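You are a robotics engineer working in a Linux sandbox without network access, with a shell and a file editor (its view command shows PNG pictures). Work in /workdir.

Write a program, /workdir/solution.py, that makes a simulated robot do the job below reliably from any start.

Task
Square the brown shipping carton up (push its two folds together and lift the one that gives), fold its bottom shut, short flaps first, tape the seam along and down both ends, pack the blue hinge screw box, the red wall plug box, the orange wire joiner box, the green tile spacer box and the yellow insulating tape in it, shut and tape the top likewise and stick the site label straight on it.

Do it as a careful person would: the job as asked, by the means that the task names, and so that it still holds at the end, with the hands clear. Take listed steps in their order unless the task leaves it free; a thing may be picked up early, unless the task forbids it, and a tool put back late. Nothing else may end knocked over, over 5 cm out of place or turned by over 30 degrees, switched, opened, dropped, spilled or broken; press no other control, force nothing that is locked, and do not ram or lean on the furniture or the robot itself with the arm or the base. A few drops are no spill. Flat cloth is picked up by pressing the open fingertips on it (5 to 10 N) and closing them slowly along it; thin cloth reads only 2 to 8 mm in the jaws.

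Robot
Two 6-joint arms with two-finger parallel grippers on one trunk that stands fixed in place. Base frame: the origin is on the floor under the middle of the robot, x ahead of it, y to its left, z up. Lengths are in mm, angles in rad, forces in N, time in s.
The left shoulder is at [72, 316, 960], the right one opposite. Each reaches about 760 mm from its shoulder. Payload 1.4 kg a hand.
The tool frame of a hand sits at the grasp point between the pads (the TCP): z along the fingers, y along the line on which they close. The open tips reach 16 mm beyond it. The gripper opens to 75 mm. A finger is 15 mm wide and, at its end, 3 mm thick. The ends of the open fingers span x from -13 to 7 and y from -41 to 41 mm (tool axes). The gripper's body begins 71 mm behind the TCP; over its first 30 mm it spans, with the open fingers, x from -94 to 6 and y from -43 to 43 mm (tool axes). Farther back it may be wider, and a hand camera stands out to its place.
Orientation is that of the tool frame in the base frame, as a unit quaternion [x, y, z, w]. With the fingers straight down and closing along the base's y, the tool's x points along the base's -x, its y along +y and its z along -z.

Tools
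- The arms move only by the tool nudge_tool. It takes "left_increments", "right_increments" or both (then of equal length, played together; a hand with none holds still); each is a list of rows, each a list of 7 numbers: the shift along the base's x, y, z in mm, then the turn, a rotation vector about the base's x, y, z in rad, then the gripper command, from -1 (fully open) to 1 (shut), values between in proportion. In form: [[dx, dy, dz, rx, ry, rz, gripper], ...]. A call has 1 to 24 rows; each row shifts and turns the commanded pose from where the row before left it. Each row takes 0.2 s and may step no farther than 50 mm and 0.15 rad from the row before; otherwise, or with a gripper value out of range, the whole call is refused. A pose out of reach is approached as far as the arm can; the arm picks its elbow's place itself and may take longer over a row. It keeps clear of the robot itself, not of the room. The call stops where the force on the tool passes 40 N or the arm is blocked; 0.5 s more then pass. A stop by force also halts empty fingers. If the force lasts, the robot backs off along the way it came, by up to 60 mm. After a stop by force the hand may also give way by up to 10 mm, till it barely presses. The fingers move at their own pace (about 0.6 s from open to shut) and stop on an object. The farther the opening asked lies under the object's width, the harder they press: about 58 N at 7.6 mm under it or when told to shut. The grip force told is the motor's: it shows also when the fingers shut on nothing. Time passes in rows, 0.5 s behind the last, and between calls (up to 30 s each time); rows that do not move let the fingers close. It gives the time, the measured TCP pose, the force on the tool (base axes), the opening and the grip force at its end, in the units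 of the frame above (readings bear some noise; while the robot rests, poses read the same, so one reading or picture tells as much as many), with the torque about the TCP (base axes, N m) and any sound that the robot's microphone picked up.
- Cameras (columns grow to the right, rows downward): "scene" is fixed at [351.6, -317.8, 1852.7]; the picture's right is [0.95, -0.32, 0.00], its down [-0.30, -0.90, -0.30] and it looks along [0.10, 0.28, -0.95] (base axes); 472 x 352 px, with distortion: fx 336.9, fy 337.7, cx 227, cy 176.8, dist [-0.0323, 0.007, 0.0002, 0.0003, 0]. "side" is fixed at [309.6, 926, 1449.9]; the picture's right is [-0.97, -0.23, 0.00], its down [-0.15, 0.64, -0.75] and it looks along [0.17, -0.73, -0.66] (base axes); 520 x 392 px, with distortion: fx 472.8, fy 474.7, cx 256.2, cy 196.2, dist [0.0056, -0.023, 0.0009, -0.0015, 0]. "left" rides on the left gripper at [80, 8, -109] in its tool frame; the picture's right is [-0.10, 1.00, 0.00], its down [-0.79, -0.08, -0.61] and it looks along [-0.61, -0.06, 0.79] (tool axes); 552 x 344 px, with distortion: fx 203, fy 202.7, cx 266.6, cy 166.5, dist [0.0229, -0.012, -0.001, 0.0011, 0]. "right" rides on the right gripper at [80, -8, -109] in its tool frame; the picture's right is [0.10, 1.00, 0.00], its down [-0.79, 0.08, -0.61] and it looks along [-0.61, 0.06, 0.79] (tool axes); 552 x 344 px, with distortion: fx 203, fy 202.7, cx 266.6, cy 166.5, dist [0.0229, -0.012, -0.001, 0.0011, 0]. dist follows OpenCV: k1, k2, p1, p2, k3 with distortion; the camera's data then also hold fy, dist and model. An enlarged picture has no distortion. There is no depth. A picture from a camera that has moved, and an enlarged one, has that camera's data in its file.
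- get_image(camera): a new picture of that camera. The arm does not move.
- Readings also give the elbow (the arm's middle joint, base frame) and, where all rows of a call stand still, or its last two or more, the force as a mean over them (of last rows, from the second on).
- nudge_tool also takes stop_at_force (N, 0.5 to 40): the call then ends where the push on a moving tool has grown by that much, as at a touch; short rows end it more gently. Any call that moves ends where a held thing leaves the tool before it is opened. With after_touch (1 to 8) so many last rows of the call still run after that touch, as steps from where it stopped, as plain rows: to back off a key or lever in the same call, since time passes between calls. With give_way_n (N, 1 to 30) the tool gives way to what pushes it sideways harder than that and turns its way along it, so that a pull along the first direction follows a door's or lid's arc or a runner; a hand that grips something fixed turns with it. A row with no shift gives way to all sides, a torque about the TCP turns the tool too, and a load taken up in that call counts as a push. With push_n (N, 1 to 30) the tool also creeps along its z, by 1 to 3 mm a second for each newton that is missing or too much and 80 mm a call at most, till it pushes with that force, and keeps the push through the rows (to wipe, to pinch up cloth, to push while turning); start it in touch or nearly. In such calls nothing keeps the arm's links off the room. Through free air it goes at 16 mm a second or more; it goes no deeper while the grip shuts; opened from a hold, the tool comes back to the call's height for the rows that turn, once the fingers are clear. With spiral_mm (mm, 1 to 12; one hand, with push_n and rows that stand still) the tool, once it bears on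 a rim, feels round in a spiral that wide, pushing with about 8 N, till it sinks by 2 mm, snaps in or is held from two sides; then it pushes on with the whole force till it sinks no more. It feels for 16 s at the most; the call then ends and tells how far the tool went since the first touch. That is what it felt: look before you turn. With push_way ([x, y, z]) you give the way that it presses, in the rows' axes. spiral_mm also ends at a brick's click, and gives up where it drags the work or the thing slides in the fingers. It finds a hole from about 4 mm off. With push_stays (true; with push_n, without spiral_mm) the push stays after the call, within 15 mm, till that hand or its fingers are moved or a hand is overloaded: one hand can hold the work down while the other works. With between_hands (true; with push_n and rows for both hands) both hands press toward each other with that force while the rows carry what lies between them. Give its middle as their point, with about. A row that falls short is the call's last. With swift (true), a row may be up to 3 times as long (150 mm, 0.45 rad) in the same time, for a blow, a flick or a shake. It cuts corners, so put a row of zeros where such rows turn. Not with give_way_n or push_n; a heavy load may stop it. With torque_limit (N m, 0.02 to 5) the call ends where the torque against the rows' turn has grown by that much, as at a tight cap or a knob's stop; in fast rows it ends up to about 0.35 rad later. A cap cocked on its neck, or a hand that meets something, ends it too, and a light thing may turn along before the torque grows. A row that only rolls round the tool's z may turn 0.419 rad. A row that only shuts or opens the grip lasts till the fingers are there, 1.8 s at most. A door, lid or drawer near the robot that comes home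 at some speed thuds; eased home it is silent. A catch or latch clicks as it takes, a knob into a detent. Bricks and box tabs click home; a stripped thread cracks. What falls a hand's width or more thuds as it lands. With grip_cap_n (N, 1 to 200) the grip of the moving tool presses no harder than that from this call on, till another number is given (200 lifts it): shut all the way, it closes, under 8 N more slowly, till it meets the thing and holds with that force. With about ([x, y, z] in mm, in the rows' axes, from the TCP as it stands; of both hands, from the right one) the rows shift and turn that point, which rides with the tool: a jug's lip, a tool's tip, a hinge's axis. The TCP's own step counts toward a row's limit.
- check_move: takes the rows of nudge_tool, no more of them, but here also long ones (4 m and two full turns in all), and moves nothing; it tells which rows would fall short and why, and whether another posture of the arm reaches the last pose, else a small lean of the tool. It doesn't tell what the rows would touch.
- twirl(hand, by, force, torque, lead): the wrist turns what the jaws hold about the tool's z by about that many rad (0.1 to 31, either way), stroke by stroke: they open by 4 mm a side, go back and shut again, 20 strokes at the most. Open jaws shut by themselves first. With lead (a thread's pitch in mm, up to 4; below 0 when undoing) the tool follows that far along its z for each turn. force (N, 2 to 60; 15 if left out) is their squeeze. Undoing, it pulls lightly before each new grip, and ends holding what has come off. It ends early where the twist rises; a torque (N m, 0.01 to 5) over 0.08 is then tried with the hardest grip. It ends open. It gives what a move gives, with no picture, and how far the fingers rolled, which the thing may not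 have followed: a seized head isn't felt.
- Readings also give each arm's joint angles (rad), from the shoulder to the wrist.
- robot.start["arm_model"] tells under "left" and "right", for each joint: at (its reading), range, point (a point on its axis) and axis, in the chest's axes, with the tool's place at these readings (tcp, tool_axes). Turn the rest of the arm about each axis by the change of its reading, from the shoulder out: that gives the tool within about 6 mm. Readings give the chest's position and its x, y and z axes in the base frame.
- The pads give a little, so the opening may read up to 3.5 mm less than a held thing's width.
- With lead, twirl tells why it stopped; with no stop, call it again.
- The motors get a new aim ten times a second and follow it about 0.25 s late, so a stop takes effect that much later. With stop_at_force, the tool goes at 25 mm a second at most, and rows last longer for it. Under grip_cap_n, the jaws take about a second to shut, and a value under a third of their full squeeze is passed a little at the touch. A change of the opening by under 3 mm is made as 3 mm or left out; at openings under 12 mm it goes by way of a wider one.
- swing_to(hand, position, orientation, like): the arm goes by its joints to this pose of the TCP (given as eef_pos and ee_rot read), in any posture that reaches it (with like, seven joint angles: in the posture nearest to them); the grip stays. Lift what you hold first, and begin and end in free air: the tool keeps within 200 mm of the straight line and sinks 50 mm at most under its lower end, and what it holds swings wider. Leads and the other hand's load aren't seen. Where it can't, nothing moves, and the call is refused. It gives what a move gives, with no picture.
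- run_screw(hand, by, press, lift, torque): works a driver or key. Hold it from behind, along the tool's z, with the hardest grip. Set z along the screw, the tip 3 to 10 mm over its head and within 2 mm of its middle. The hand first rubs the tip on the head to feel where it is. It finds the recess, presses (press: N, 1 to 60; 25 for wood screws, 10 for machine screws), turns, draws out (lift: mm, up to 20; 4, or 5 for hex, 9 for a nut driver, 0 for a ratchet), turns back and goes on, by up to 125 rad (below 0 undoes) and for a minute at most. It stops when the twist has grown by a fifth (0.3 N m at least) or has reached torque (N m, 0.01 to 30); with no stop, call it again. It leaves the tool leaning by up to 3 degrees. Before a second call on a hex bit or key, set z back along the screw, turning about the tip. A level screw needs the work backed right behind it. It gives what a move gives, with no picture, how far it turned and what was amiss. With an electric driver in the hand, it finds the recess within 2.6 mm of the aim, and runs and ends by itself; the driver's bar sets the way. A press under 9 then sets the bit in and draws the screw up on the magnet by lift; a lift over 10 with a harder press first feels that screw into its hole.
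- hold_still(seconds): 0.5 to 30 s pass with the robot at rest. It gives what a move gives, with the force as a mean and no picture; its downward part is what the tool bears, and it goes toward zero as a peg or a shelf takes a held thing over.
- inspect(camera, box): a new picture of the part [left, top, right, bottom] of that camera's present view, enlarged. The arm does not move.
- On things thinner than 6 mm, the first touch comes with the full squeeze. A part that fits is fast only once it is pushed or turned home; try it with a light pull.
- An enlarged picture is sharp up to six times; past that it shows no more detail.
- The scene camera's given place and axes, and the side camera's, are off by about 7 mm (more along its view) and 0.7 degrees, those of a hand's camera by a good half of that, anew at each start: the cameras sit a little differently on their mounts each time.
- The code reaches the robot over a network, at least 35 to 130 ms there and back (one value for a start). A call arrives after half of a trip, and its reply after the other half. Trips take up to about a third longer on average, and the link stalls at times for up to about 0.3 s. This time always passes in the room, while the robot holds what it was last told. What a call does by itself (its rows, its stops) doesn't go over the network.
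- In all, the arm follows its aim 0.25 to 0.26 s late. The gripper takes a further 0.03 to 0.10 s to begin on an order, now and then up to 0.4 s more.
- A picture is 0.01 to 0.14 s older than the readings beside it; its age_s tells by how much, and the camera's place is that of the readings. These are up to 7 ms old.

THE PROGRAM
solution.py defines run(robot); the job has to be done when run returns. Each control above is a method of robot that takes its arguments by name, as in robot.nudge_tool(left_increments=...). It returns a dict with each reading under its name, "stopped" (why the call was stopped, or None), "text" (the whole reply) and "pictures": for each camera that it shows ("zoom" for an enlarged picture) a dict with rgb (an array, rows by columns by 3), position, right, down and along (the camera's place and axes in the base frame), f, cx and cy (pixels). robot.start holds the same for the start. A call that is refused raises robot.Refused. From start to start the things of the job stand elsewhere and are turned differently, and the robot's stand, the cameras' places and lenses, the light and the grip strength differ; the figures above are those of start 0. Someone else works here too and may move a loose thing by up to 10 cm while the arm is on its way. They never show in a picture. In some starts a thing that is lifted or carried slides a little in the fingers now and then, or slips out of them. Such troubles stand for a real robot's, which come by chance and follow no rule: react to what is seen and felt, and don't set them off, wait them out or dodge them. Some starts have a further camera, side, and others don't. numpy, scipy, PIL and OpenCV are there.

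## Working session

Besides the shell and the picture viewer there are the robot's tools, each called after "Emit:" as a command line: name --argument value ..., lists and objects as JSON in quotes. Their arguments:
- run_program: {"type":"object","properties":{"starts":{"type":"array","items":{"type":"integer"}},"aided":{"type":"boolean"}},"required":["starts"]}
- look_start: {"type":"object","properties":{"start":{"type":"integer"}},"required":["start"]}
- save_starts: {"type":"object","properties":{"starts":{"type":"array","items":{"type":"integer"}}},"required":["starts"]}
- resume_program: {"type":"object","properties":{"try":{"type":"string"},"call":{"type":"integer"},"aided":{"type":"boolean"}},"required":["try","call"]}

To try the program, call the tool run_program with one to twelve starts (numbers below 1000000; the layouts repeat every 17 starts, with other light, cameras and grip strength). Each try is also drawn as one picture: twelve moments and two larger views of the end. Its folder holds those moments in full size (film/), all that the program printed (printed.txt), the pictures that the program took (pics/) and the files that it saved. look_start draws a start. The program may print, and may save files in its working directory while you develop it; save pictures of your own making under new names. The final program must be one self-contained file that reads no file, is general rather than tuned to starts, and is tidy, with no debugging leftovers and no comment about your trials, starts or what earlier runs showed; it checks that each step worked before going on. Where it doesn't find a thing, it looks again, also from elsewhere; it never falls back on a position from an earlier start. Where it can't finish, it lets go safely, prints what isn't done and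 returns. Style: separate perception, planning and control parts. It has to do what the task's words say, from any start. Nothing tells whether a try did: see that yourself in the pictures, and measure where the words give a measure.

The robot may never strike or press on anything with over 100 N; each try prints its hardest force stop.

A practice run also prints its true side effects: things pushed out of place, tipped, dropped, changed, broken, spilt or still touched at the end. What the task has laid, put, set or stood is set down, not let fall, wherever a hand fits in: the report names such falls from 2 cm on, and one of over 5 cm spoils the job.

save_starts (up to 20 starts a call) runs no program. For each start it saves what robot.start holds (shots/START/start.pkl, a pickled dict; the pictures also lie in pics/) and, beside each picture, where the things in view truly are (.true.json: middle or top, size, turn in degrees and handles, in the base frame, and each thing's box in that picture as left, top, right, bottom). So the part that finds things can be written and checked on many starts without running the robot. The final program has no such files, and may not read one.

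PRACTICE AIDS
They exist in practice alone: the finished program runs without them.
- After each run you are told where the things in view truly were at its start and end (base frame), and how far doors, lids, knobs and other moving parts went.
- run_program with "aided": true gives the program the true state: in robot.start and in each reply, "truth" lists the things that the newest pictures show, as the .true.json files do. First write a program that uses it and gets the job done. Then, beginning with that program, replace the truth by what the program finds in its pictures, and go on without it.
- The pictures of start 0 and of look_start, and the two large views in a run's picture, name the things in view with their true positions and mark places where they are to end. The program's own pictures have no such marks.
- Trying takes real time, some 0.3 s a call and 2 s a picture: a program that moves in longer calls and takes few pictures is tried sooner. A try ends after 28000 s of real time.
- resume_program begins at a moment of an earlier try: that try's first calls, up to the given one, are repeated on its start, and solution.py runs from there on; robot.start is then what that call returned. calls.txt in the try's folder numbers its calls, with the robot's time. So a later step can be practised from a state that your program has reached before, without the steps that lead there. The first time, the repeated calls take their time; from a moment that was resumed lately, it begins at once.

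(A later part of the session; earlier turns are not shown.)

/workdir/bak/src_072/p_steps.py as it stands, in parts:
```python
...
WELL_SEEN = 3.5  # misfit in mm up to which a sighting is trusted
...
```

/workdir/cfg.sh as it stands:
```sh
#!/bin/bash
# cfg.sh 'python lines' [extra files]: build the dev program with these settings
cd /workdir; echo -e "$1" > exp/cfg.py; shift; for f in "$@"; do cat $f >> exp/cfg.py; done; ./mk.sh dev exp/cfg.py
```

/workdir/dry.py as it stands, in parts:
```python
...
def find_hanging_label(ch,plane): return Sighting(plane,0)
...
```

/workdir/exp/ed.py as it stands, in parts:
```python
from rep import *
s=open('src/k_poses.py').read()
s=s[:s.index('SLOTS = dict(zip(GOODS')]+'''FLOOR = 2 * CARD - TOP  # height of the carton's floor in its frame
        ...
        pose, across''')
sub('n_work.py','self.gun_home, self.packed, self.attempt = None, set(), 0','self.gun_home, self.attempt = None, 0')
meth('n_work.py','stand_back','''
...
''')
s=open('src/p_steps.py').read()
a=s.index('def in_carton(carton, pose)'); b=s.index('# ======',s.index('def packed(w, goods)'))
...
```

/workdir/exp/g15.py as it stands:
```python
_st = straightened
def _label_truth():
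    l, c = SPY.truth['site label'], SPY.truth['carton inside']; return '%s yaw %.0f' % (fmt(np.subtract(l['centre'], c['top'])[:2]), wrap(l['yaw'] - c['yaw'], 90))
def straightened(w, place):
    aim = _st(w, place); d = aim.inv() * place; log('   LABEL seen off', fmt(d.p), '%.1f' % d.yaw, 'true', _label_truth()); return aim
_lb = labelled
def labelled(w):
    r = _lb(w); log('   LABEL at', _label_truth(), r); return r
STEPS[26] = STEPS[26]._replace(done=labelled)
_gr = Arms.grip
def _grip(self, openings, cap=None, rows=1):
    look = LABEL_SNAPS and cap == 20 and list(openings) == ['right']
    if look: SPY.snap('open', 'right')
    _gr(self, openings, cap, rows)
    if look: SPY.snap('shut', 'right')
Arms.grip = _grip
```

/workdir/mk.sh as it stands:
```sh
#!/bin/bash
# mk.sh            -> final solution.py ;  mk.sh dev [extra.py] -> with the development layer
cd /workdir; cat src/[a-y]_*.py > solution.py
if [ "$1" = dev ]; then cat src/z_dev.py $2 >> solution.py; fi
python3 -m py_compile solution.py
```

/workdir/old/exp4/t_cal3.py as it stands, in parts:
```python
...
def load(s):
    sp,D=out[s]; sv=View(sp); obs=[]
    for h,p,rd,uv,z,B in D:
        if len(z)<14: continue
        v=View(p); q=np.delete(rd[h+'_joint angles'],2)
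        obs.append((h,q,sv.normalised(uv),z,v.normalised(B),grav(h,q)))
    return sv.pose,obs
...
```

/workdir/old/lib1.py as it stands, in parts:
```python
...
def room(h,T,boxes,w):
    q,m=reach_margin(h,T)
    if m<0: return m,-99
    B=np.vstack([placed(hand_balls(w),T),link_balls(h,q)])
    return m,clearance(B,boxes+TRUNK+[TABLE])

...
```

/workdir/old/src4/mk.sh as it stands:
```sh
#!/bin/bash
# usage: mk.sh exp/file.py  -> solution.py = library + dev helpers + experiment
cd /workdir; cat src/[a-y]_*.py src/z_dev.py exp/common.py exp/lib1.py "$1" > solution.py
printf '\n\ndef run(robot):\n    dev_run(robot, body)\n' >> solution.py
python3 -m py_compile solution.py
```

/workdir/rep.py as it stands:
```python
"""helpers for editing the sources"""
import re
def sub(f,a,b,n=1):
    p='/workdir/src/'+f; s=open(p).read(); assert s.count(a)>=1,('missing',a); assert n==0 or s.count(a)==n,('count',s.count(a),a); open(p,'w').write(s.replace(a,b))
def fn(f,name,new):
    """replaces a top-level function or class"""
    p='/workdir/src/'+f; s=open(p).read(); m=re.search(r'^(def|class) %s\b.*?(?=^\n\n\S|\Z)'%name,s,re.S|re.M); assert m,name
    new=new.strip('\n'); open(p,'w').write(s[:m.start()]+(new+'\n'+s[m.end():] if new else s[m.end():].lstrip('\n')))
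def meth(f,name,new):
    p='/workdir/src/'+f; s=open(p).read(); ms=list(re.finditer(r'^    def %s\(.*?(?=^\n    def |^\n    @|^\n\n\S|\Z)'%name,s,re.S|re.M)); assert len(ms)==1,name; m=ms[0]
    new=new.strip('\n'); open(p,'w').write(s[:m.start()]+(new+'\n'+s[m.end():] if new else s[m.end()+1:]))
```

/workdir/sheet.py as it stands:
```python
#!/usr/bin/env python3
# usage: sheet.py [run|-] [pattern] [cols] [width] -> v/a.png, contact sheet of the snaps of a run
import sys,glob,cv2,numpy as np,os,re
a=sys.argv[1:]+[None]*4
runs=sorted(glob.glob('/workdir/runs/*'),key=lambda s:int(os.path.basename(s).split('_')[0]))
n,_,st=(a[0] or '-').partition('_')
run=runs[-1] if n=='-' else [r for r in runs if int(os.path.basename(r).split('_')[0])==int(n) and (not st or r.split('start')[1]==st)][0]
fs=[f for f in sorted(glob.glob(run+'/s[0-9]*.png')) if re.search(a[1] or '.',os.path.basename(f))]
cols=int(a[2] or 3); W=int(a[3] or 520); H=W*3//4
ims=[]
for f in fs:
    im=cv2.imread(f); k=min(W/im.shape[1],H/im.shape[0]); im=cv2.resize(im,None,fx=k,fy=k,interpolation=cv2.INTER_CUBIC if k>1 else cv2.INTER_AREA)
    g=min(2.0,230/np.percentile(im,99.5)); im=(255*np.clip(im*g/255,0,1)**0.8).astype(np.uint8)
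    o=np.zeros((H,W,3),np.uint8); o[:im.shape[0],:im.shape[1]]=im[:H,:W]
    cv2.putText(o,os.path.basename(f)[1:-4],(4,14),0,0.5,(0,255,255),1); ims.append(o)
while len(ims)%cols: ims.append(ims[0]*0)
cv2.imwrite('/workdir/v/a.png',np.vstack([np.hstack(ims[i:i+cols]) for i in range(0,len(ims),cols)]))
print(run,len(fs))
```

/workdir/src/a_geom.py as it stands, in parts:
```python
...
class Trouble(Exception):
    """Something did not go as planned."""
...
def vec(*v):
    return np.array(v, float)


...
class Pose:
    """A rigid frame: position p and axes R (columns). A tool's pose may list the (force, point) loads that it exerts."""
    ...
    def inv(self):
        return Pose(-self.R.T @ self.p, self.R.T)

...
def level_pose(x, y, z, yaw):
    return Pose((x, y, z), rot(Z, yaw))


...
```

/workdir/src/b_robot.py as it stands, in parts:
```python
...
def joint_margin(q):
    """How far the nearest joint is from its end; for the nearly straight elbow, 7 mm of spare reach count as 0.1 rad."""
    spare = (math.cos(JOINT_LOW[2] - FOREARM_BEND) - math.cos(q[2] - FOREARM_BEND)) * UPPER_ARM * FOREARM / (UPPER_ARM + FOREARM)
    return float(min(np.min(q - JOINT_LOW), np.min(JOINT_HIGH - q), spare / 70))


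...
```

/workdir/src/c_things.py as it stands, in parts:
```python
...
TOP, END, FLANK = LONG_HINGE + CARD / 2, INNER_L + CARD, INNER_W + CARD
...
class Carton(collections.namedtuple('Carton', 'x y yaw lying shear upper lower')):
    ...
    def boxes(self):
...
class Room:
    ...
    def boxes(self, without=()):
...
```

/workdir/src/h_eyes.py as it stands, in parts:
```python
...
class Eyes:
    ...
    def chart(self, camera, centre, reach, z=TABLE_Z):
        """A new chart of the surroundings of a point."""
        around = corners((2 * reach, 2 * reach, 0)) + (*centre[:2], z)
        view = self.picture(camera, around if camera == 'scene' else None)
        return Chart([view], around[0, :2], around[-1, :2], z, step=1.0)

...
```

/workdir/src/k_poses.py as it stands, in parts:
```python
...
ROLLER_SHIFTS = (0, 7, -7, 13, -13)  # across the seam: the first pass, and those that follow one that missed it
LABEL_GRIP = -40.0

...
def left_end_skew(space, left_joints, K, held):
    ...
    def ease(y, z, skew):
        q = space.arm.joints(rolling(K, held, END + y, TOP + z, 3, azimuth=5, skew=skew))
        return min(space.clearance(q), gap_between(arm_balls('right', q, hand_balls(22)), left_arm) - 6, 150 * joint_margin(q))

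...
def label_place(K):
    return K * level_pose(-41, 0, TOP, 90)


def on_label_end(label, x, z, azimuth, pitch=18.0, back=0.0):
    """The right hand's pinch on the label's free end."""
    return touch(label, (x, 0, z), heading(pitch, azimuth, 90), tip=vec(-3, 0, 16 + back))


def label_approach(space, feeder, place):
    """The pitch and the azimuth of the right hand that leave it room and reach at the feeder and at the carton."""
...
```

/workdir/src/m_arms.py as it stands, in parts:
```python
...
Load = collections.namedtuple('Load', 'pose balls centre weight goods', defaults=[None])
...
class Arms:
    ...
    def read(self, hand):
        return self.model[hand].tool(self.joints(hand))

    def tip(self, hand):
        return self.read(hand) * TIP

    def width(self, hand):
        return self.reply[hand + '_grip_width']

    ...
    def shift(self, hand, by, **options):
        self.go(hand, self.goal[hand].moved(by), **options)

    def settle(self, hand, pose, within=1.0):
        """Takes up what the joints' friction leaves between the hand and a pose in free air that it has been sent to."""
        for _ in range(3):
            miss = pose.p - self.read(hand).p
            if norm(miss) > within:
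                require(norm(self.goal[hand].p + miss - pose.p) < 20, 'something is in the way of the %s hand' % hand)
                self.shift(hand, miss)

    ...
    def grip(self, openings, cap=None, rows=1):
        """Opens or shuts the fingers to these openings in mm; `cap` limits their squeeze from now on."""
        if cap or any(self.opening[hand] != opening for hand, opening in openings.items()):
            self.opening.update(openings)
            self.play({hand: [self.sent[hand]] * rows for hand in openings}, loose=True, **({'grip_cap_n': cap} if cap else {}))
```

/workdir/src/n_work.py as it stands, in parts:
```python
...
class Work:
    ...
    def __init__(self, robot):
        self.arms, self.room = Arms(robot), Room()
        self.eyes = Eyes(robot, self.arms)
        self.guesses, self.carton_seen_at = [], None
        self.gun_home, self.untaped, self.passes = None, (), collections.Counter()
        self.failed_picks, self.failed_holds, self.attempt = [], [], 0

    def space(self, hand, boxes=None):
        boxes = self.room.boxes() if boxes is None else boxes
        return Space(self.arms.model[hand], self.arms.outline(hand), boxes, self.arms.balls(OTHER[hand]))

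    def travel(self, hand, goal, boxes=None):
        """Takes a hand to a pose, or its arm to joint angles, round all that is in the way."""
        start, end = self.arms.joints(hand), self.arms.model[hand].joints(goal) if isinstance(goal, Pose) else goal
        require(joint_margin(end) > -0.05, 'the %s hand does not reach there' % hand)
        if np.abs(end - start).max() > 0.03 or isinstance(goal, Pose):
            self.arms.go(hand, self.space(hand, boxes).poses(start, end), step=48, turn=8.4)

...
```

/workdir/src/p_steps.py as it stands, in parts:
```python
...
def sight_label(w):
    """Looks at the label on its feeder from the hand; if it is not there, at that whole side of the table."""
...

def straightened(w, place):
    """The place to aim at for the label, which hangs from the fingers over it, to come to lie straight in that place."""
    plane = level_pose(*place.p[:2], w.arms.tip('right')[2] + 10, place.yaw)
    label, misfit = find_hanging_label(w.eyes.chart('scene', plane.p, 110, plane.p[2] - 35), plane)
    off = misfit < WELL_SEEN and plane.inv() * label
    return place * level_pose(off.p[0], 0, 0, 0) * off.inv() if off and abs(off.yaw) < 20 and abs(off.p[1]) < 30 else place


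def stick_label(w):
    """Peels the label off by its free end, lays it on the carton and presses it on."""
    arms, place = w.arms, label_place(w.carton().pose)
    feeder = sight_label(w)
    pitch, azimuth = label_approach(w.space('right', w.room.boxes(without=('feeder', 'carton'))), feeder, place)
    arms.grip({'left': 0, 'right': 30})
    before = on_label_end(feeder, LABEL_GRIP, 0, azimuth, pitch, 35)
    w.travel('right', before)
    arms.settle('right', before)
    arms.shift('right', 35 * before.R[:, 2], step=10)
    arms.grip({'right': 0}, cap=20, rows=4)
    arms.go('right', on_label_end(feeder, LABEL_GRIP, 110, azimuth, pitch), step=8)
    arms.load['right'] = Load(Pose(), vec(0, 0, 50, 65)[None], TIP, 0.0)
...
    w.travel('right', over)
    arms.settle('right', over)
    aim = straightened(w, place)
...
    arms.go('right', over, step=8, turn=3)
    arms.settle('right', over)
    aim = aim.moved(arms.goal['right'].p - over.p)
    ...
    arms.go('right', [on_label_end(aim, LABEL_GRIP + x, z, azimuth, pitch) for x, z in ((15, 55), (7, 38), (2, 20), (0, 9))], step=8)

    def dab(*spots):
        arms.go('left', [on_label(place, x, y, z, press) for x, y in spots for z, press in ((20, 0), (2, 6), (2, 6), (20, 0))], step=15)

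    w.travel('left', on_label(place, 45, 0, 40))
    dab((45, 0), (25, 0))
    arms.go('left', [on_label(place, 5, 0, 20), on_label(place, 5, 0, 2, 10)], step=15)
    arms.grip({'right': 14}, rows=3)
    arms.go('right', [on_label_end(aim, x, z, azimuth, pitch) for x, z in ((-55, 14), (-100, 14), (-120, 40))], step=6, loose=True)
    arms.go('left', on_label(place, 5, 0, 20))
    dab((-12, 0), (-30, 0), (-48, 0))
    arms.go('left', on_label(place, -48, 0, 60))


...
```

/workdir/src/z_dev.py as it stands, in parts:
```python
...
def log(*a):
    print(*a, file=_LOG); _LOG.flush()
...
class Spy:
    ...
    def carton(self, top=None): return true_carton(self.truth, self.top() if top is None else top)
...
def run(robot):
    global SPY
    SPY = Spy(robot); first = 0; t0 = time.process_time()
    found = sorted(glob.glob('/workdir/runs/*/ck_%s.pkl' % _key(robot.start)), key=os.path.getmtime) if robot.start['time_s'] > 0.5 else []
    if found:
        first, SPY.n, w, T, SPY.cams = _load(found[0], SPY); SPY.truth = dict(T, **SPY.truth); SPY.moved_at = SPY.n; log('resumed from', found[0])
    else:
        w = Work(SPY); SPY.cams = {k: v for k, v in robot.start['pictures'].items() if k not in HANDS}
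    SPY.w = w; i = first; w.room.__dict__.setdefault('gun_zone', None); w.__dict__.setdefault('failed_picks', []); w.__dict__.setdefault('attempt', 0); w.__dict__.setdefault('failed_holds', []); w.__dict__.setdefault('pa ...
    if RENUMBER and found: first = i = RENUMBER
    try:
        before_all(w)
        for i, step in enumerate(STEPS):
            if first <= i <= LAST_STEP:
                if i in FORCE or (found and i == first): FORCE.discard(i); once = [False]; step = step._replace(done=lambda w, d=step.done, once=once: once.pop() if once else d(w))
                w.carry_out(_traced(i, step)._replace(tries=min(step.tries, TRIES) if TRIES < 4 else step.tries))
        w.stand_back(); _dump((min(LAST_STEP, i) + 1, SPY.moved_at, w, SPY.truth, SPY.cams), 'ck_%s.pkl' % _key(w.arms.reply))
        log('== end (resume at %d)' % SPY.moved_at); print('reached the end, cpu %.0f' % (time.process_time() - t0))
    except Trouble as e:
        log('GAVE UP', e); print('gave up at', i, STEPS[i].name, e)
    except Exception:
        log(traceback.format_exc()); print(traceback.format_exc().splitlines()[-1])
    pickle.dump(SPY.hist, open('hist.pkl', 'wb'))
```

```bash
cd /workdir && cat > /tmp/e.py <<'E'
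from rep import *
sub('k_poses.py','150 * joint_margin(q))','120 * joint_margin(q))')
sub('k_poses.py','LABEL_GRIP = -40.0','LABEL_GRIP = -41.0  # how far along the label, from its middle, the fingertips reach')
fn('p_steps.py','straightened','''def peel_label(w, place):
    """Pinches the label's free end, short of the feeder's lip, and peels it off upward."""
    arms, feeder = w.arms, sight_label(w)
    pitch, azimuth = label_approach(w.space('right', w.room.boxes(without=('feeder', 'carton'))), feeder, place)
    arms.grip({'left': 0, 'right': 30})
    before = on_label_end(feeder, LABEL_GRIP + 3 * w.attempt, 0, azimuth, pitch, 35)
    w.travel('right', before)
    arms.settle('right', before)
    arms.shift('right', 35 * before.R[:, 2], step=10)
    for _ in range(4):
        arms.grip({'right': 0}, cap=20, rows=6)
        if arms.width('right') < 2.5:
            w.label_hold = azimuth, pitch
            return arms.shift('right', 110 * Z, step=8, loose=True)
        arms.grip({'right': 30}, rows=3)
        arms.shift('right', -6 * feeder.R[:, 0])
    raise Trouble('the fingers do not shut on the label')


def straightened(w, place):
    """The place to aim at for the label, which hangs from the fingers over it, to come to lie straight in that place."""
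    plane = level_pose(*place.p[:2], w.arms.tip('right')[2] + 10, place.yaw)
    label, misfit = find_hanging_label(w.eyes.chart('scene', plane.p, 110, plane.p[2] - 35), plane)
    off = misfit < WELL_SEEN and plane.inv() * label
    return place * level_pose(off.p[0], 0, 0, 0) * off.inv() if off and abs(off.yaw) < 20 and abs(off.p[1]) < 30 else place
''')
s=open('/workdir/src/p_steps.py').read()
a=s.index('def stick_label'); b=s.index("    arms.load['right'] = Load(Pose(), vec(0, 0, 50, 65)")
s=s[:a]+'''def stick_label(w):
    """Takes the label unless the fingers have it already, lays it on the carton and presses it on."""
    arms, place = w.arms, label_place(w.carton().pose)
    if not w.label_hold:
        peel_label(w, place)
    azimuth, pitch = w.label_hold
'''+s[b:]
s=s.replace("""    arms.grip({'right': 14}, rows=3)
""","""    w.label_hold = None
    arms.grip({'right': 14}, rows=3)
""")
open('/workdir/src/p_steps.py','w').write(s)
sub('n_work.py',"        self.failed_picks, self.failed_holds, self.attempt = [], [], 0\n","        self.failed_picks, self.failed_holds, self.attempt = [], [], 0\n        self.label_hold = None  # the azimuth and the pitch of the hand, while it has the label\n")
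sub('z_dev.py',"w.__dict__.setdefault('attempt', 0);","w.__dict__.setdefault('attempt', 0); w.__dict__.setdefault('label_hold', None);")
E
python3 /tmp/e.py; sed -n '/^def stick_label/,/^def labelled/p' src/p_steps.py
```

```text
def stick_label(w):
    """Takes the label unless the fingers have it already, lays it on the carton and presses it on."""
    arms, place = w.arms, label_place(w.carton().pose)
    if not w.label_hold:
        peel_label(w, place)
    azimuth, pitch = w.label_hold
    arms.load['right'] = Load(Pose(), vec(0, 0, 50, 65)[None], TIP, 0.0)
    over = on_label_end(place, LABEL_GRIP + 15, 102, azimuth, pitch)
    w.travel('right', over)
    arms.settle('right', over)
    aim = straightened(w, place)
    over = on_label_end(aim, LABEL_GRIP + 15, 102, azimuth, pitch)
    arms.go('right', over, step=8, turn=3)
    arms.settle('right', over)
    aim = aim.moved(arms.goal['right'].p - over.p)
    arms.load['right'] = None
    arms.go('right', [on_label_end(aim, LABEL_GRIP + x, z, azimuth, pitch) for x, z in ((15, 55), (7, 38), (2, 20), (0, 9))], step=8)

    def dab(*spots):
        arms.go('left', [on_label(place, x, y, z, press) for x, y in spots for z, press in ((20, 0), (2, 6), (2, 6), (20, 0))], step=15)

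    w.travel('left', on_label(place, 45, 0, 40))
    dab((45, 0), (25, 0))
    arms.go('left', [on_label(place, 5, 0, 20), on_label(place, 5, 0, 2, 10)], step=15)
    w.label_hold = None
    arms.grip({'right': 14}, rows=3)
    arms.go('right', [on_label_end(aim, x, z, azimuth, pitch) for x, z in ((-55, 14), (-100, 14), (-120, 40))], step=6, loose=True)
    arms.go('left', on_label(place, 5, 0, 20))
    dab((-12, 0), (-30, 0), (-48, 0))
    arms.go('left', on_label(place, -48, 0, 60))


def labelled(w):
```

```bash
cd /workdir && export OMP_NUM_THREADS=1; ./mk.sh && (./dry.py 6 -m 0 > /tmp/d1.txt 2>&1 & ./dry.py 3 -m 0 > /tmp/d2.txt 2>&1; wait); cut -c1-200 /tmp/d1.txt /tmp/d2.txt | grep -v "fold_long" | head -30; sed -i 's/^LAST_STEP=.*//' exp/cfg.py; ./cfg.sh "INJECT=lambda w: False\nLABEL_SNAPS=True\nLAST_STEP=26" exp/g13.py exp/g15.py
```

```text
2 square_up:12 ro L6:2
16 set_down:6 lm3 L6:3
27 carry_gun:15 rt L6:-4
calls/robot s/cpu 6:313/787/40
2 pin_lower_layer:4 lo L3:2
2 pin_lower_layer:7 lo L3:4
17 second go L3
27 carry_gun:15 rt L3:-4
calls/robot s/cpu 3:321/799/35
```

Emit:
resume_program --try "090_start71" --call 938 --aided true

```text
start 71: the program ran to its end; ended at 1259 s after 54 calls; force stops 0; side effects: none; picture: runs/091_start71/film.png
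truly, at the start (base frame, mm): brown shipping carton middle [405.0, -25.0, 742.0], turned -73.0 degrees; blue hinge screw box middle [632.0, 261.0, 759.0], turned 175.0 degrees; brown shipping carton inside top [362.0, -38.0, 828.0], turned -73.0 degrees; red wall plug box middle [317.0, 290.0, 760.0], turned 79.0 degrees; orange wire joiner box middle [416.0, 284.0, 758.0], turned -32.0 degrees; green tile spacer box middle [428.0, 179.0, 757.0], turned 72.0 degrees; yellow insulating tape middle [677.0, 352.0, 749.0], turned 29.0 degrees; site label middle [512.0, -556.0, 815.0], turned -129.0 degrees; brown shipping carton right bottom flap middle [380.0, -247.0, 745.0], turned to -0.0 degrees (shut 90.0, open 0.0); brown shipping carton back bottom flap middle [366.0, -215.0, 752.0], turned to 0.0 degrees (shut 90.0, open 0.0); label feeder middle [532.0, -573.0, 777.0], turned -129.0 degrees; red tape gun middle [530.0, -385.0, 769.0], turned 10.0 degrees; brown shipping carton back wall middle [455.0, -187.0, 752.0], turned to 178.0 degrees (shut 90.0, open 0.0)
truly, at the end (base frame, mm): brown shipping carton middle [515.0, -12.0, 792.0], turned -90.0 degrees; blue hinge screw box middle [478.0, -78.0, 766.0], turned 89.0 degrees; brown shipping carton inside top [428.0, -12.0, 748.0], turned -90.0 degrees; red wall plug box middle [401.0, -77.0, 767.0], turned 89.0 degrees; orange wire joiner box middle [476.0, 8.0, 764.0], turned -99.0 degrees; green tile spacer box middle [400.0, 17.0, 764.0], turned -90.0 degrees; yellow insulating tape middle [441.0, -76.0, 796.0], turned -48.0 degrees; site label middle [387.0, -17.0, 845.0], turned 1.0 degrees; label feeder middle [532.0, -573.0, 777.0], turned -129.0 degrees; red tape gun middle [538.0, -394.0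, 769.0], turned 10.0 degrees
truly, parts that move: brown shipping carton right bottom flap turns from 90 (shut) to 0 (open) degrees: -0 at the start, -0 to 122.7 on the way, 89.7 at the end; brown shipping carton back bottom flap turns from 90 (shut) to 0 (open) degrees: 0 at the start, -13.3 to 90.3 on the way, 90 at the end; brown shipping carton back wall turns from 90 (shut) to 0 (open) degrees: 178 at the start, 45 to 178 on the way, 91.5 at the end; brown shipping carton left top flap turns from 90 (shut) to 0 (open) degrees: 0 at the start, 0 to 117.8 on the way, 89.7 at the end; brown shipping carton left wall turns from 90 (shut) to 0 (open) degrees: 2 at the start, 2 to 135 on the way, 88.5 at the end; brown shipping carton front top flap turns from 90 (shut) to 0 (open) degrees: 0 at the start, -8.7 to 90.3 on the way, 90 at the end; brown shipping carton left bottom flap turns from 90 (shut) to 0 (open) degrees: 0 at the start, 0 to 120.3 on the way, 89.7 at the end; brown shipping carton front bottom flap turns from 90 (shut) to 0 (open) degrees: 0 at the start, -2.4 to 90.3 on the way, 90 at the end
reached the end, cpu 3
```

```bash
cd /workdir
sed 's/ | S.*//' runs/091_start71/log.txt | cut -c1-120 | grep "peel\|LABEL"; rm -f v/a.png; ./sheet.py 091_start71 "open|shut" 2 600 2>&1 | tail -1; ./cfg.sh "INJECT=lambda w: False\nLABEL_SNAPS=False\nLAST_STEP=10" exp/g13.py exp/g15.py
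```

```text
#943 peel_label:4 L(289 512 1069) e(0 -4 3) F(-0 0 -0) w0.0 R(353 -431 1017) e(0 -2 1) F(0 0 -0) w30.0
#945 peel_label:6 R(460 -518 827) e(2 -1 1) F(1 0 1) w30.0
#947 peel_label:7 R(457 -517 826) e(2 -1 1) F(2 0 0) w30.0
#949 peel_label:8 R(486 -533 818) e(1 -1 4) F(-1 2 0) w30.0
#952 peel_label:10 R(488 -535 826) e(3 -3 12) F(-0 0 2) w0.4
#955 peel_label:13 R(485 -531 922) e(0 0 -2) F(-0 0 -1) w0.4
   LABEL seen off (0 0 0) -0.0 true (-38 1) yaw 1
   LABEL at (-41 -5) yaw 1 True
IndexError: list index out of range
```

View /workdir/v/a.png

```text
The path /workdir/v/a.png does not exist. Please provide a valid path.
```

Emit:
resume_program --try "090_start74" --call 236 --aided true

```text
start 74: the program ran to its end; ended at 379 s after 55 calls; force stops 0; side effects: none; picture: runs/092_start74/film.png
truly, at the start (base frame, mm): brown shipping carton middle [381.0, 43.0, 742.0], turned -83.0 degrees; blue hinge screw box middle [375.0, 400.0, 759.0], turned -103.0 degrees; brown shipping carton inside top [337.0, 38.0, 828.0], turned -83.0 degrees; red wall plug box middle [339.0, 281.0, 760.0], turned -111.0 degrees; orange wire joiner box middle [573.0, 176.0, 758.0], turned 96.0 degrees; green tile spacer box middle [454.0, 231.0, 757.0], turned 12.0 degrees; yellow insulating tape middle [524.0, 382.0, 749.0], turned 116.0 degrees; site label middle [334.0, -505.0, 815.0], turned -113.0 degrees; label feeder middle [358.0, -515.0, 777.0], turned -113.0 degrees; red tape gun middle [454.0, -339.0, 769.0], turned -1.0 degrees; brown shipping carton left bottom flap middle [288.0, 67.0, 749.0], turned to 0.0 degrees (shut 90.0, open 0.0); brown shipping carton left wall middle [377.0, 78.0, 749.0], turned to 2.0 degrees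 (shut 90.0, open 0.0); brown shipping carton front bottom flap middle [288.0, 32.0, 742.0], turned to 0.0 degrees (shut 90.0, open 0.0); brown shipping carton left top flap middle [466.0, 89.0, 749.0], turned to 0.0 degrees (shut 90.0, open 0.0); brown shipping carton right bottom flap middle [316.0, -171.0, 745.0], turned to -0.0 degrees (shut 90.0, open 0.0); brown shipping carton back bottom flap middle [308.0, -137.0, 752.0], turned to 0.0 degrees (shut 90.0, open 0.0)
truly, at the end (base frame, mm): brown shipping carton middle [349.0, -5.0, 876.0], turned -90.0 degrees; blue hinge screw box middle [375.0, 400.0, 759.0], turned -103.0 degrees; brown shipping carton inside top [436.0, -6.0, 921.0], turned -90.0 degrees; red wall plug box middle [338.0, 281.0, 760.0], turned -111.0 degrees; orange wire joiner box middle [650.0, 179.0, 758.0], turned 94.0 degrees; green tile spacer box middle [454.0, 260.0, 757.0], turned 2.0 degrees; yellow insulating tape middle [524.0, 382.0, 749.0], turned 116.0 degrees; site label middle [334.0, -505.0, 815.0], turned -113.0 degrees; label feeder middle [358.0, -515.0, 777.0], turned -113.0 degrees; red tape gun middle [446.0, -344.0, 769.0], turned 0.0 degrees
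truly, parts that move: brown shipping carton left bottom flap turns from 90 (shut) to 0 (open) degrees: 0 at the start, 0 to 121.6 on the way, 88.6 at the end; brown shipping carton left wall turns from 90 (shut) to 0 (open) degrees: 2 at the start, 2 to 89 on the way, 88.2 at the end; brown shipping carton front bottom flap turns from 90 (shut) to 0 (open) degrees: 0 at the start, -2 to 90.3 on the way, 47.8 at the end; brown shipping carton left top flap turns from 90 (shut) to 0 (open) degrees: 0 at the start, 0 to 0 on the way, 0 at the end; brown shipping carton right bottom flap turns from 90 (shut) to 0 (open) degrees: -0 at the start, -0 to 121 on the way, 88.8 at the end; brown shipping carton back bottom flap turns from 90 (shut) to 0 (open) degrees: 0 at the start, -12.9 to 90.3 on the way, 52.9 at the end; brown shipping carton right wall turns from 90 (shut) to 0 (open) degrees: 2 at the start, 2 to 135 on the way, 88.2 at the end; brown shipping carton back wall turns from 90 (shut) to 0 (open) degrees: 178 at the start, 45 to 178 on the way, 91.8 at the end
KeyError: ('right', (0, 0, 0, 0))
```

```bash
cd /workdir && sed -i "s/w.__dict__.setdefault('passes', collections.Counter());/w.passes = collections.Counter(w.__dict__.get('passes', {}));/" src/z_dev.py && ./cfg.sh "INJECT=lambda w: False\nLABEL_SNAPS=False\nLAST_STEP=10" exp/g13.py exp/g15.py; cat sheet.py | head -12; ls runs/091_start71 | grep "^s"
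```

```text
#!/usr/bin/env python3
# usage: sheet.py [run|-] [pattern] [cols] [width] -> v/a.png, contact sheet of the snaps of a run
import sys,glob,cv2,numpy as np,os,re
a=sys.argv[1:]+[None]*4
runs=sorted(glob.glob('/workdir/runs/*'),key=lambda s:int(os.path.basename(s).split('_')[0]))
n,_,st=(a[0] or '-').partition('_')
run=runs[-1] if n=='-' else [r for r in runs if int(os.path.basename(r).split('_')[0])==int(n) and (not st or r.split('start')[1]==st)][0]
fs=[f for f in sorted(glob.glob(run+'/s[0-9]*.png')) if re.search(a[1] or '.',os.path.basename(f))]
cols=int(a[2] or 3); W=int(a[3] or 520); H=W*3//4
ims=[]
for f in fs:
    im=cv2.imread(f); k=min(W/im.shape[1],H/im.shape[0]); im=cv2.resize(im,None,fx=k,fy=k,interpolation=cv2.INTER_CUBIC if k>1 else cv2.INTER_AREA)
s0950_open_right.png
s0953_shut_right.png
solution.py
```

Emit:
resume_program --try "090_start74" --call 236 --aided true

```text
start 74: the program ran to its end; ended at 490 s after 130 calls; force stops 0; side effects: none; picture: runs/093_start74/film.png
truly, at the start (base frame, mm): brown shipping carton middle [381.0, 43.0, 742.0], turned -83.0 degrees; blue hinge screw box middle [375.0, 400.0, 759.0], turned -103.0 degrees; brown shipping carton inside top [337.0, 38.0, 828.0], turned -83.0 degrees; red wall plug box middle [339.0, 281.0, 760.0], turned -111.0 degrees; orange wire joiner box middle [573.0, 176.0, 758.0], turned 96.0 degrees; green tile spacer box middle [454.0, 231.0, 757.0], turned 12.0 degrees; yellow insulating tape middle [524.0, 382.0, 749.0], turned 116.0 degrees; site label middle [334.0, -505.0, 815.0], turned -113.0 degrees; label feeder middle [358.0, -515.0, 777.0], turned -113.0 degrees; red tape gun middle [454.0, -339.0, 769.0], turned -1.0 degrees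; brown shipping carton left bottom flap middle [288.0, 67.0, 749.0], turned to 0.0 degrees (shut 90.0, open 0.0); brown shipping carton left wall middle [377.0, 78.0, 749.0], turned to 2.0 degrees (shut 90.0, open 0.0); brown shipping carton front bottom flap middle [288.0, 32.0, 742.0], turned to 0.0 degrees (shut 90.0, open 0.0); brown shipping carton left top flap middle [466.0, 89.0, 749.0], turned to 0.0 degrees (shut 90.0, open 0.0); brown shipping carton right bottom flap middle [316.0, -171.0, 745.0], turned to -0.0 degrees (shut 90.0, open 0.0); brown shipping carton back bottom flap middle [308.0, -137.0, 752.0], turned to 0.0 degrees (shut 90.0, open 0.0)
truly, at the end (base frame, mm): brown shipping carton middle [348.0, -4.0, 876.0], turned -91.0 degrees; blue hinge screw box middle [375.0, 400.0, 759.0], turned -103.0 degrees; brown shipping carton inside top [435.0, -5.0, 921.0], turned -91.0 degrees; red wall plug box middle [338.0, 281.0, 760.0], turned -111.0 degrees; orange wire joiner box middle [650.0, 179.0, 758.0], turned 94.0 degrees; green tile spacer box middle [454.0, 260.0, 757.0], turned 2.0 degrees; yellow insulating tape middle [524.0, 382.0, 749.0], turned 116.0 degrees; site label middle [334.0, -505.0, 815.0], turned -113.0 degrees; label feeder middle [358.0, -515.0, 777.0], turned -113.0 degrees; red tape gun middle [446.0, -348.0, 769.0], turned 1.0 degrees
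truly, parts that move: brown shipping carton left bottom flap turns from 90 (shut) to 0 (open) degrees: 0 at the start, 0 to 90 on the way, 89.9 at the end; brown shipping carton left wall turns from 90 (shut) to 0 (open) degrees: 2 at the start, 2 to 88.4 on the way, 88.4 at the end; brown shipping carton front bottom flap turns from 90 (shut) to 0 (open) degrees: 0 at the start, 0 to 90.2 on the way, 90.2 at the end; brown shipping carton left top flap turns from 90 (shut) to 0 (open) degrees: 0 at the start, 0 to 0 on the way, 0 at the end; brown shipping carton right bottom flap turns from 90 (shut) to 0 (open) degrees: -0 at the start, -0 to 90 on the way, 89.9 at the end; brown shipping carton back bottom flap turns from 90 (shut) to 0 (open) degrees: 0 at the start, 0 to 90.3 on the way, 90.2 at the end; brown shipping carton right wall turns from 90 (shut) to 0 (open) degrees: 88.2 at the start, 88.2 to 88.5 on the way, 88.4 at the end; brown shipping carton front top flap turns from 90 (shut) to 0 (open) degrees: 2.1 at the start, -0.1 to 2.1 on the way, 1.4 at the end
reached the end, cpu 6
```

```bash
cd /workdir && grep "tape_left\|!!\|^==\|CHECK" runs/093_start74/log.txt | cut -c1-135; rm -f v/a.png; ./sheet.py 091_71 "open|shut" 2 600
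```

```text
== 10 taping the bottom (resume at 236, t=327)
#301 tape_left_half:6 L(384 2 995) e(-0 -1 5) F(-1 3 0) w59.5
#303 tape_left_half:7 L(378 7 948) e(-7 4 -12) F(-1 3 18) w57.8 | S(434 -8) y-1.0 s-2 (90 90 90 90)
#305 tape_left_half:9 R(446 -279 1240) e(-1 -1 -5) F(0 -1 -7) w21.8 | S(435 -8) y-1.0 s-2 (90 90 90 90)
#307 tape_left_half:10 R(465 26 1228) e(-4 -1 -3) F(-3 -3 -7) w21.8
#309 tape_left_half:11 R(422 168 1148) e(-1 -3 -2) F(-2 -4 -7) w21.8
#311 tape_left_half:12 L(380 8 947) e(-5 5 -13) F(-1 -3 18) w57.8 | S(436 -8) y-1.0 s-2 (90 90 90 90)
#313 tape_left_half:13 R(420 147 1141) e(-3 -4 -7) F(-2 2 -5) w22.1 heard: rip
#315 tape_left_half:14 R(421 146 1175) e(-2 -5 -5) F(-0 3 -7) w22.1 heard: rip
#317 tape_left_half:15 R(430 90 1211) e(-1 2 -4) F(1 2 -3) w21.8
#319 tape_left_half:16 R(468 27 1204) e(-1 1 -3) F(3 2 -1) w21.8 heard: rip
#321 tape_left_half:17 R(466 27 1196) e(-3 1 -1) F(1 0 5) w21.8
#323 tape_left_half:18 R(464 -65 1194) e(-2 5 -4) F(2 2 4) w21.8 heard: rip, rip
#325 tape_left_half:19 R(447 -280 1241) e(-1 -2 -5) F(-0 0 -5) w21.8 heard: snap
#327 tape_left_half:20 L(383 4 998) e(-2 -0 -2) F(-0 -1 -0) w59.5 | S(435 -8) y-1.0 s-2 (90 90 90 90)
== end (resume at 366)
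/workdir/runs/091_start71 2
```

View /workdir/v/a.png

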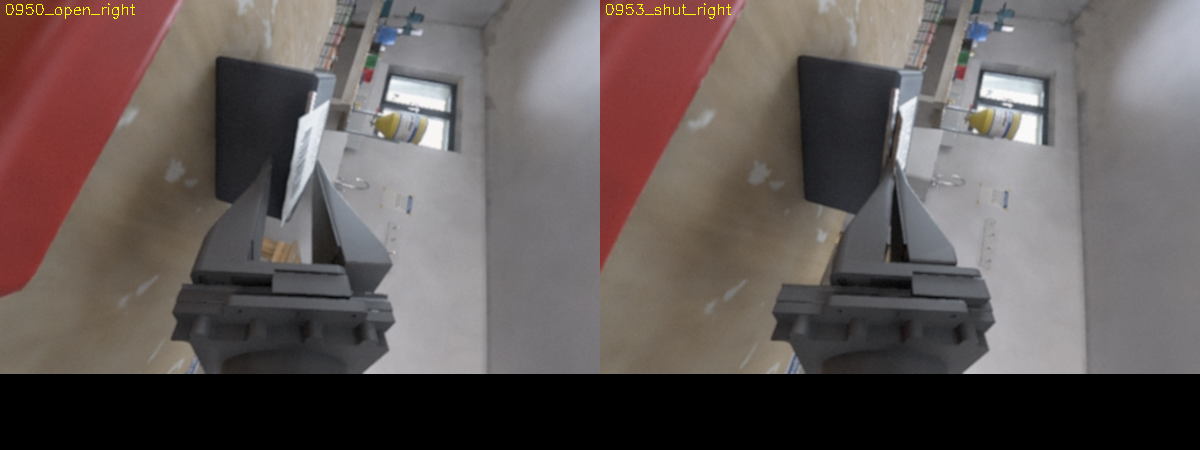

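```bash
cd /workdir && cat > ovw.sh <<'E'
#!/bin/bash
# ovw.sh RUN : repeated steps and troubles per start
for d in /workdir/runs/$1_*; do echo "$(basename $d): rep $(grep '^== [0-9]' $d/log.txt | awk '{c[$2]++} END{for(k in c) if(c[k]>1) printf "%s×%d ",k,c[k]}') extra $(grep '^== \(6\|8\|13\|19\|21\|23\|27\) ' $d/log.txt | awk '{printf "%s ",$2}') $(grep -c thud $d/log.txt) thud"
awk '/^== /{s=$2} /!!|stopped in/{print "    ["s"]",$0}' $d/log.txt | grep -v "step failed" | sed 's/ e(.*) F/ F/; s/ | [SL](.*[0-9])//; s/; the commanded.*//' | cut -c1-140 | uniq -c | head -${2:-8}; done
E
chmod +x ovw.sh; ./ovw.sh 090 6
```

```text
090_start66: rep  extra 6  0 thud
090_start67: rep 2×2 10×2 16×2 17×2 25×2  extra 6  0 thud
      1     [10] #302 carton:4 R(572 -465 1031) F(3 -1 0) w0.0 stopped in row 9 (right hand): the held thing left the tool
      1     [25] #893 tape_left_half:8 R(701 -181 1035) F(-0 -1 1) w0.0 stopped in row 12 (right hand): the held thing left the tool
     19     [25]    !! TROUBLE at viewpoint:16 the right hand has no place to look from
090_start68: rep 16×3  extra 6  0 thud
      1     [16] #477 set_down:6 L(584 330 846) F(-0 -0 0) w17.7 stopped in row 6 (left hand): the held thing left the tool
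090_start69: rep 2×2 17×2  extra  0 thud
090_start70: rep 2×2 17×3  extra  0 thud
      1     [17] #553 set_down:7 L(417 298 830) F(1 0 -0) w42.8 stopped in row 1 (left hand): the held thing left the tool
090_start71: rep 16×6 25×2 26×4  extra  0 thud
      4     [16]    !! TROUBLE at pick_up:4 the fingers do not get round the orange wire joiner box
      1     [26] #959 stick_label:11 R(489 -537 877) F(0 -2 -1) w0.4 stopped in row 10 (right hand): the held thing left the tool
090_start72: rep 16×2  extra  0 thud
090_start73: rep 14×3 25×2  extra 6  0 thud
      1     [14] #436 pick_up:10 L(277 331 810) F(-2 1 -0) w24.6 stopped in row 5 (left hand): the held thing left the tool
      1     [25] #847 take_gun:8 R(365 -401 925) F(2 -1 1) w0.0 stopped in row 18 (right hand): the held thing left the tool
090_start74: rep 10×7  extra  0 thud
090_start75: rep 17×2  extra 6  0 thud
090_start76: rep 16×2  extra 6  0 thud
090_start77: rep  extra  0 thud
```

```bash
cd /workdir && awk '/^== /{on=($2==16)} on' runs/090_start71/log.txt | sed 's/ | S.*//' | grep -v "SEEN\|recover\|wait\|carton:4" | cut -c1-110 | head -48; for s in 67 69 70; do awk '/^== /{on=($2==2)} on' runs/090_start$s/log.txt | grep "==\|SEEN\|square_up:1[2-9]\|square_up:2" | sed 's/ e([^)]*)//g' | cut -c1-150 | head -9; done
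```

```text
== 16 packing the orange wire joiner box (resume at 464, t=624)
#468 approach_goods:2 L(287 514 1067) e(-1 -2 1) F(-1 -1 -1) w74.9
#470 approach_goods:9 L(442 281 834) e(-6 0 7) F(2 0 -0) w74.9
#473 pick_up:2 L(444 279 798) e(-2 2 6) F(0 0 0) w74.9
#475 pick_up:3 L(444 275 768) e(0 3 18) F(1 1 6) w74.9
   !! TROUBLE at pick_up:4 the fingers do not get round the orange wire joiner box
   !! step failed: the fingers do not get round the orange wire joiner box
== 16 packing the orange wire joiner box (resume at 485, t=639)
#488 approach_goods:9 L(446 281 829) e(-3 1 3) F(-4 -1 0) w74.9
#491 pick_up:2 L(445 279 796) e(-1 1 5) F(0 -0 0) w74.9
#493 pick_up:3 L(445 276 769) e(2 3 16) F(-1 2 5) w74.9
   !! TROUBLE at pick_up:4 the fingers do not get round the orange wire joiner box
   !! step failed: the fingers do not get round the orange wire joiner box
== 16 packing the orange wire joiner box (resume at 503, t=653)
#506 approach_goods:9 L(448 283 830) e(-2 2 3) F(2 0 -0) w74.9
#509 pick_up:2 L(445 280 797) e(-0 4 5) F(-2 1 1) w74.9
#511 pick_up:3 L(443 274 768) e(2 4 16) F(1 2 5) w74.9
   !! TROUBLE at pick_up:4 the fingers do not get round the orange wire joiner box
   !! step failed: the fingers do not get round the orange wire joiner box
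== 16 packing the orange wire joiner box (resume at 521, t=667)
#524 approach_goods:9 L(417 285 833) e(-2 -0 6) F(-0 1 0) w74.9
#527 pick_up:2 L(418 285 798) e(-2 -1 6) F(1 0 1) w74.9
#529 pick_up:3 L(421 285 773) e(-1 -1 22) F(-2 1 9) w74.9
   !! TROUBLE at pick_up:4 the fingers do not get round the orange wire joiner box
   !! step failed: the fingers do not get round the orange wire joiner box
== 16 packing the orange wire joiner box (resume at 541, t=684)
#544 approach_goods:9 L(407 294 828) e(-0 1 4) F(-3 -1 -0) w74.9
#547 pick_up:2 L(415 287 796) e(-1 1 6) F(-1 0 1) w74.9
#549 pick_up:3 L(426 282 762) e(0 1 12) F(-1 0 2) w74.9
#551 pick_up:5 L(425 281 755) e(-1 -0 4) F(-1 0 1) w47.2
#553 pick_up:10 L(410 286 812) e(-3 -2 -0) F(-1 -0 -2) w47.2
#555 set_down:6 L(434 338 834) e(-2 -2 4) F(-3 -0 -1) w47.2
#557 set_down:7 L(435 337 824) e(-1 -3 6) F(0 -0 -0) w47.2
#559 set_down:8 L(437 340 759) e(0 -3 7) F(-0 -0 -1) w47.2
#561 set_down:19 L(437 341 759) e(0 -2 6) F(0 -0 0) w57.3
#563 set_down:20 L(433 340 830) e(-3 -0 -1) F(-3 -1 -1) w57.3
== 16 packing the orange wire joiner box (resume at 563, t=706)
#568 approach_goods:2 L(288 514 1067) e(-0 -2 1) F(0 -1 -0) w74.9
#570 approach_goods:9 L(458 341 832) e(-3 1 5) F(-1 -0 0) w74.9
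#573 pick_up:2 L(458 340 798) e(0 1 6) F(2 0 0) w74.9
#575 pick_up:3 L(455 339 756) e(-0 0 5) F(-0 -0 -0) w74.9
#577 pick_up:5 L(453 339 754) e(-2 0 3) F(-1 0 -0) w47.2
#579 pick_up:10 L(455 338 813) e(-3 -1 -2) F(0 -1 -2) w47.2
#581 set_down:6 L(469 -2 1022) e(-0 -1 7) F(3 -3 1) w47.2
#583 set_down:7 L(477 -7 840) e(0 -0 6) F(-1 2 -0) w47.2
#585 set_down:8 L(479 -6 773) e(-0 -4 5) F(0 -0 0) w47.2
#587 set_down:19 L(479 -6 772) e(0 -4 5) F(0 -1 -0) w57.3
#589 set_down:20 L(469 -3 1014) e(-1 -2 -0) F(4 -3 2) w57.3
== 2 squaring the carton up (resume at 63, t=71)
#91 square_up:12 R(493 -231 743) F(-4 -1 0) w0.0 | L(531 60) y-3.0 s-88 (0 0 0 0)
#93 square_up:18 R(491 -63 902) F(2 0 1) w0.0 | L(532 71) y-4.0 s-88 (-0 0 0 0)
#95 square_up:18 R(492 53 841) F(-6 -3 1) w0.0
#98 square_up:20 R(494 -112 886) F(3 0 -1) w0.0
#100 square_up:21 L(375 24 784) F(0 -2 -1) w0.0 R(492 -153 912) F(0 -0 -0) w0.0
   SEEN L(536 69) y-3.8 s-88 (0 0 0 0)  TRUE L(532 71) y-4.0 s-88 (-0 0 0 0) fits (1.20 1.21 0.58 0.67) 6 1.21
== 2 squaring the carton up (resume at 104, t=137)
#129 square_up:12 R(486 -218 744) F(-1 -4 0) w0.0
== 2 squaring the carton up (resume at 77, t=110)
#102 square_up:12 R(449 -237 744) F(-2 -3 2) w0.0 | L(497 48) y-3.0 s-88 (-0 0 0 0)
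#104 square_up:18 R(451 -60 902) F(-2 -1 -0) w0.0 | L(498 62) y-2.0 s-88 (-0 0 0 -0)
#106 square_up:18 R(453 57 842) F(-2 -2 -0) w0.0
#109 square_up:20 R(451 -105 887) F(4 0 0) w0.0
#111 square_up:21 L(335 28 785) F(1 -0 -0) w0.0 R(450 -148 913) F(1 0 -1) w0.0 | L(499 62) y-3.0 s-88 (-0 0 0 -0)
   SEEN L(495 66) y-2.5 s-88 (0 0 0 0)  TRUE L(499 62) y-3.0 s-88 (-0 0 0 -0) fits (0.70 0.54 1.13 1.21) 4 1.21
== 2 squaring the carton up (resume at 115, t=168)
#140 square_up:12 R(452 -222 744) F(-3 -3 2) w0.0 | L(503 62) y-3.0 s-88 (-0 0 0 0)
== 2 squaring the carton up (resume at 81, t=111)
#102 square_up:12 R(417 -251 744) F(-1 -0 0) w0.0 | L(465 36) y-3.0 s-88 (-0 0 0 0)
#104 square_up:18 R(422 -84 901) F(-0 -1 0) w0.0 | L(467 46) y-4.0 s-88 (-0 0 0 0)
#106 square_up:18 R(423 32 844) F(-0 -1 0) w0.0
#109 square_up:20 R(422 -129 888) F(1 1 -0) w0.0
#111 square_up:21 L(305 6 786) F(0 -1 -0) w0.0 R(419 -173 915) F(0 0 -0) w0.0 | L(468 45) y-4.0 s-88 (-0 -0 0 0)
   SEEN L(464 45) y-3.9 s-88 (0 0 0 0)  TRUE L(468 45) y-4.0 s-88 (-0 -0 0 0) fits (0.72 0.66 1.15 1.24) 4 1.24
== 2 squaring the carton up (resume at 117, t=164)
#142 square_up:12 R(412 -240 742) F(-2 -4 1) w0.0 | L(474 44) y-5.0 s-88 (-0 -0 0 0)
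```

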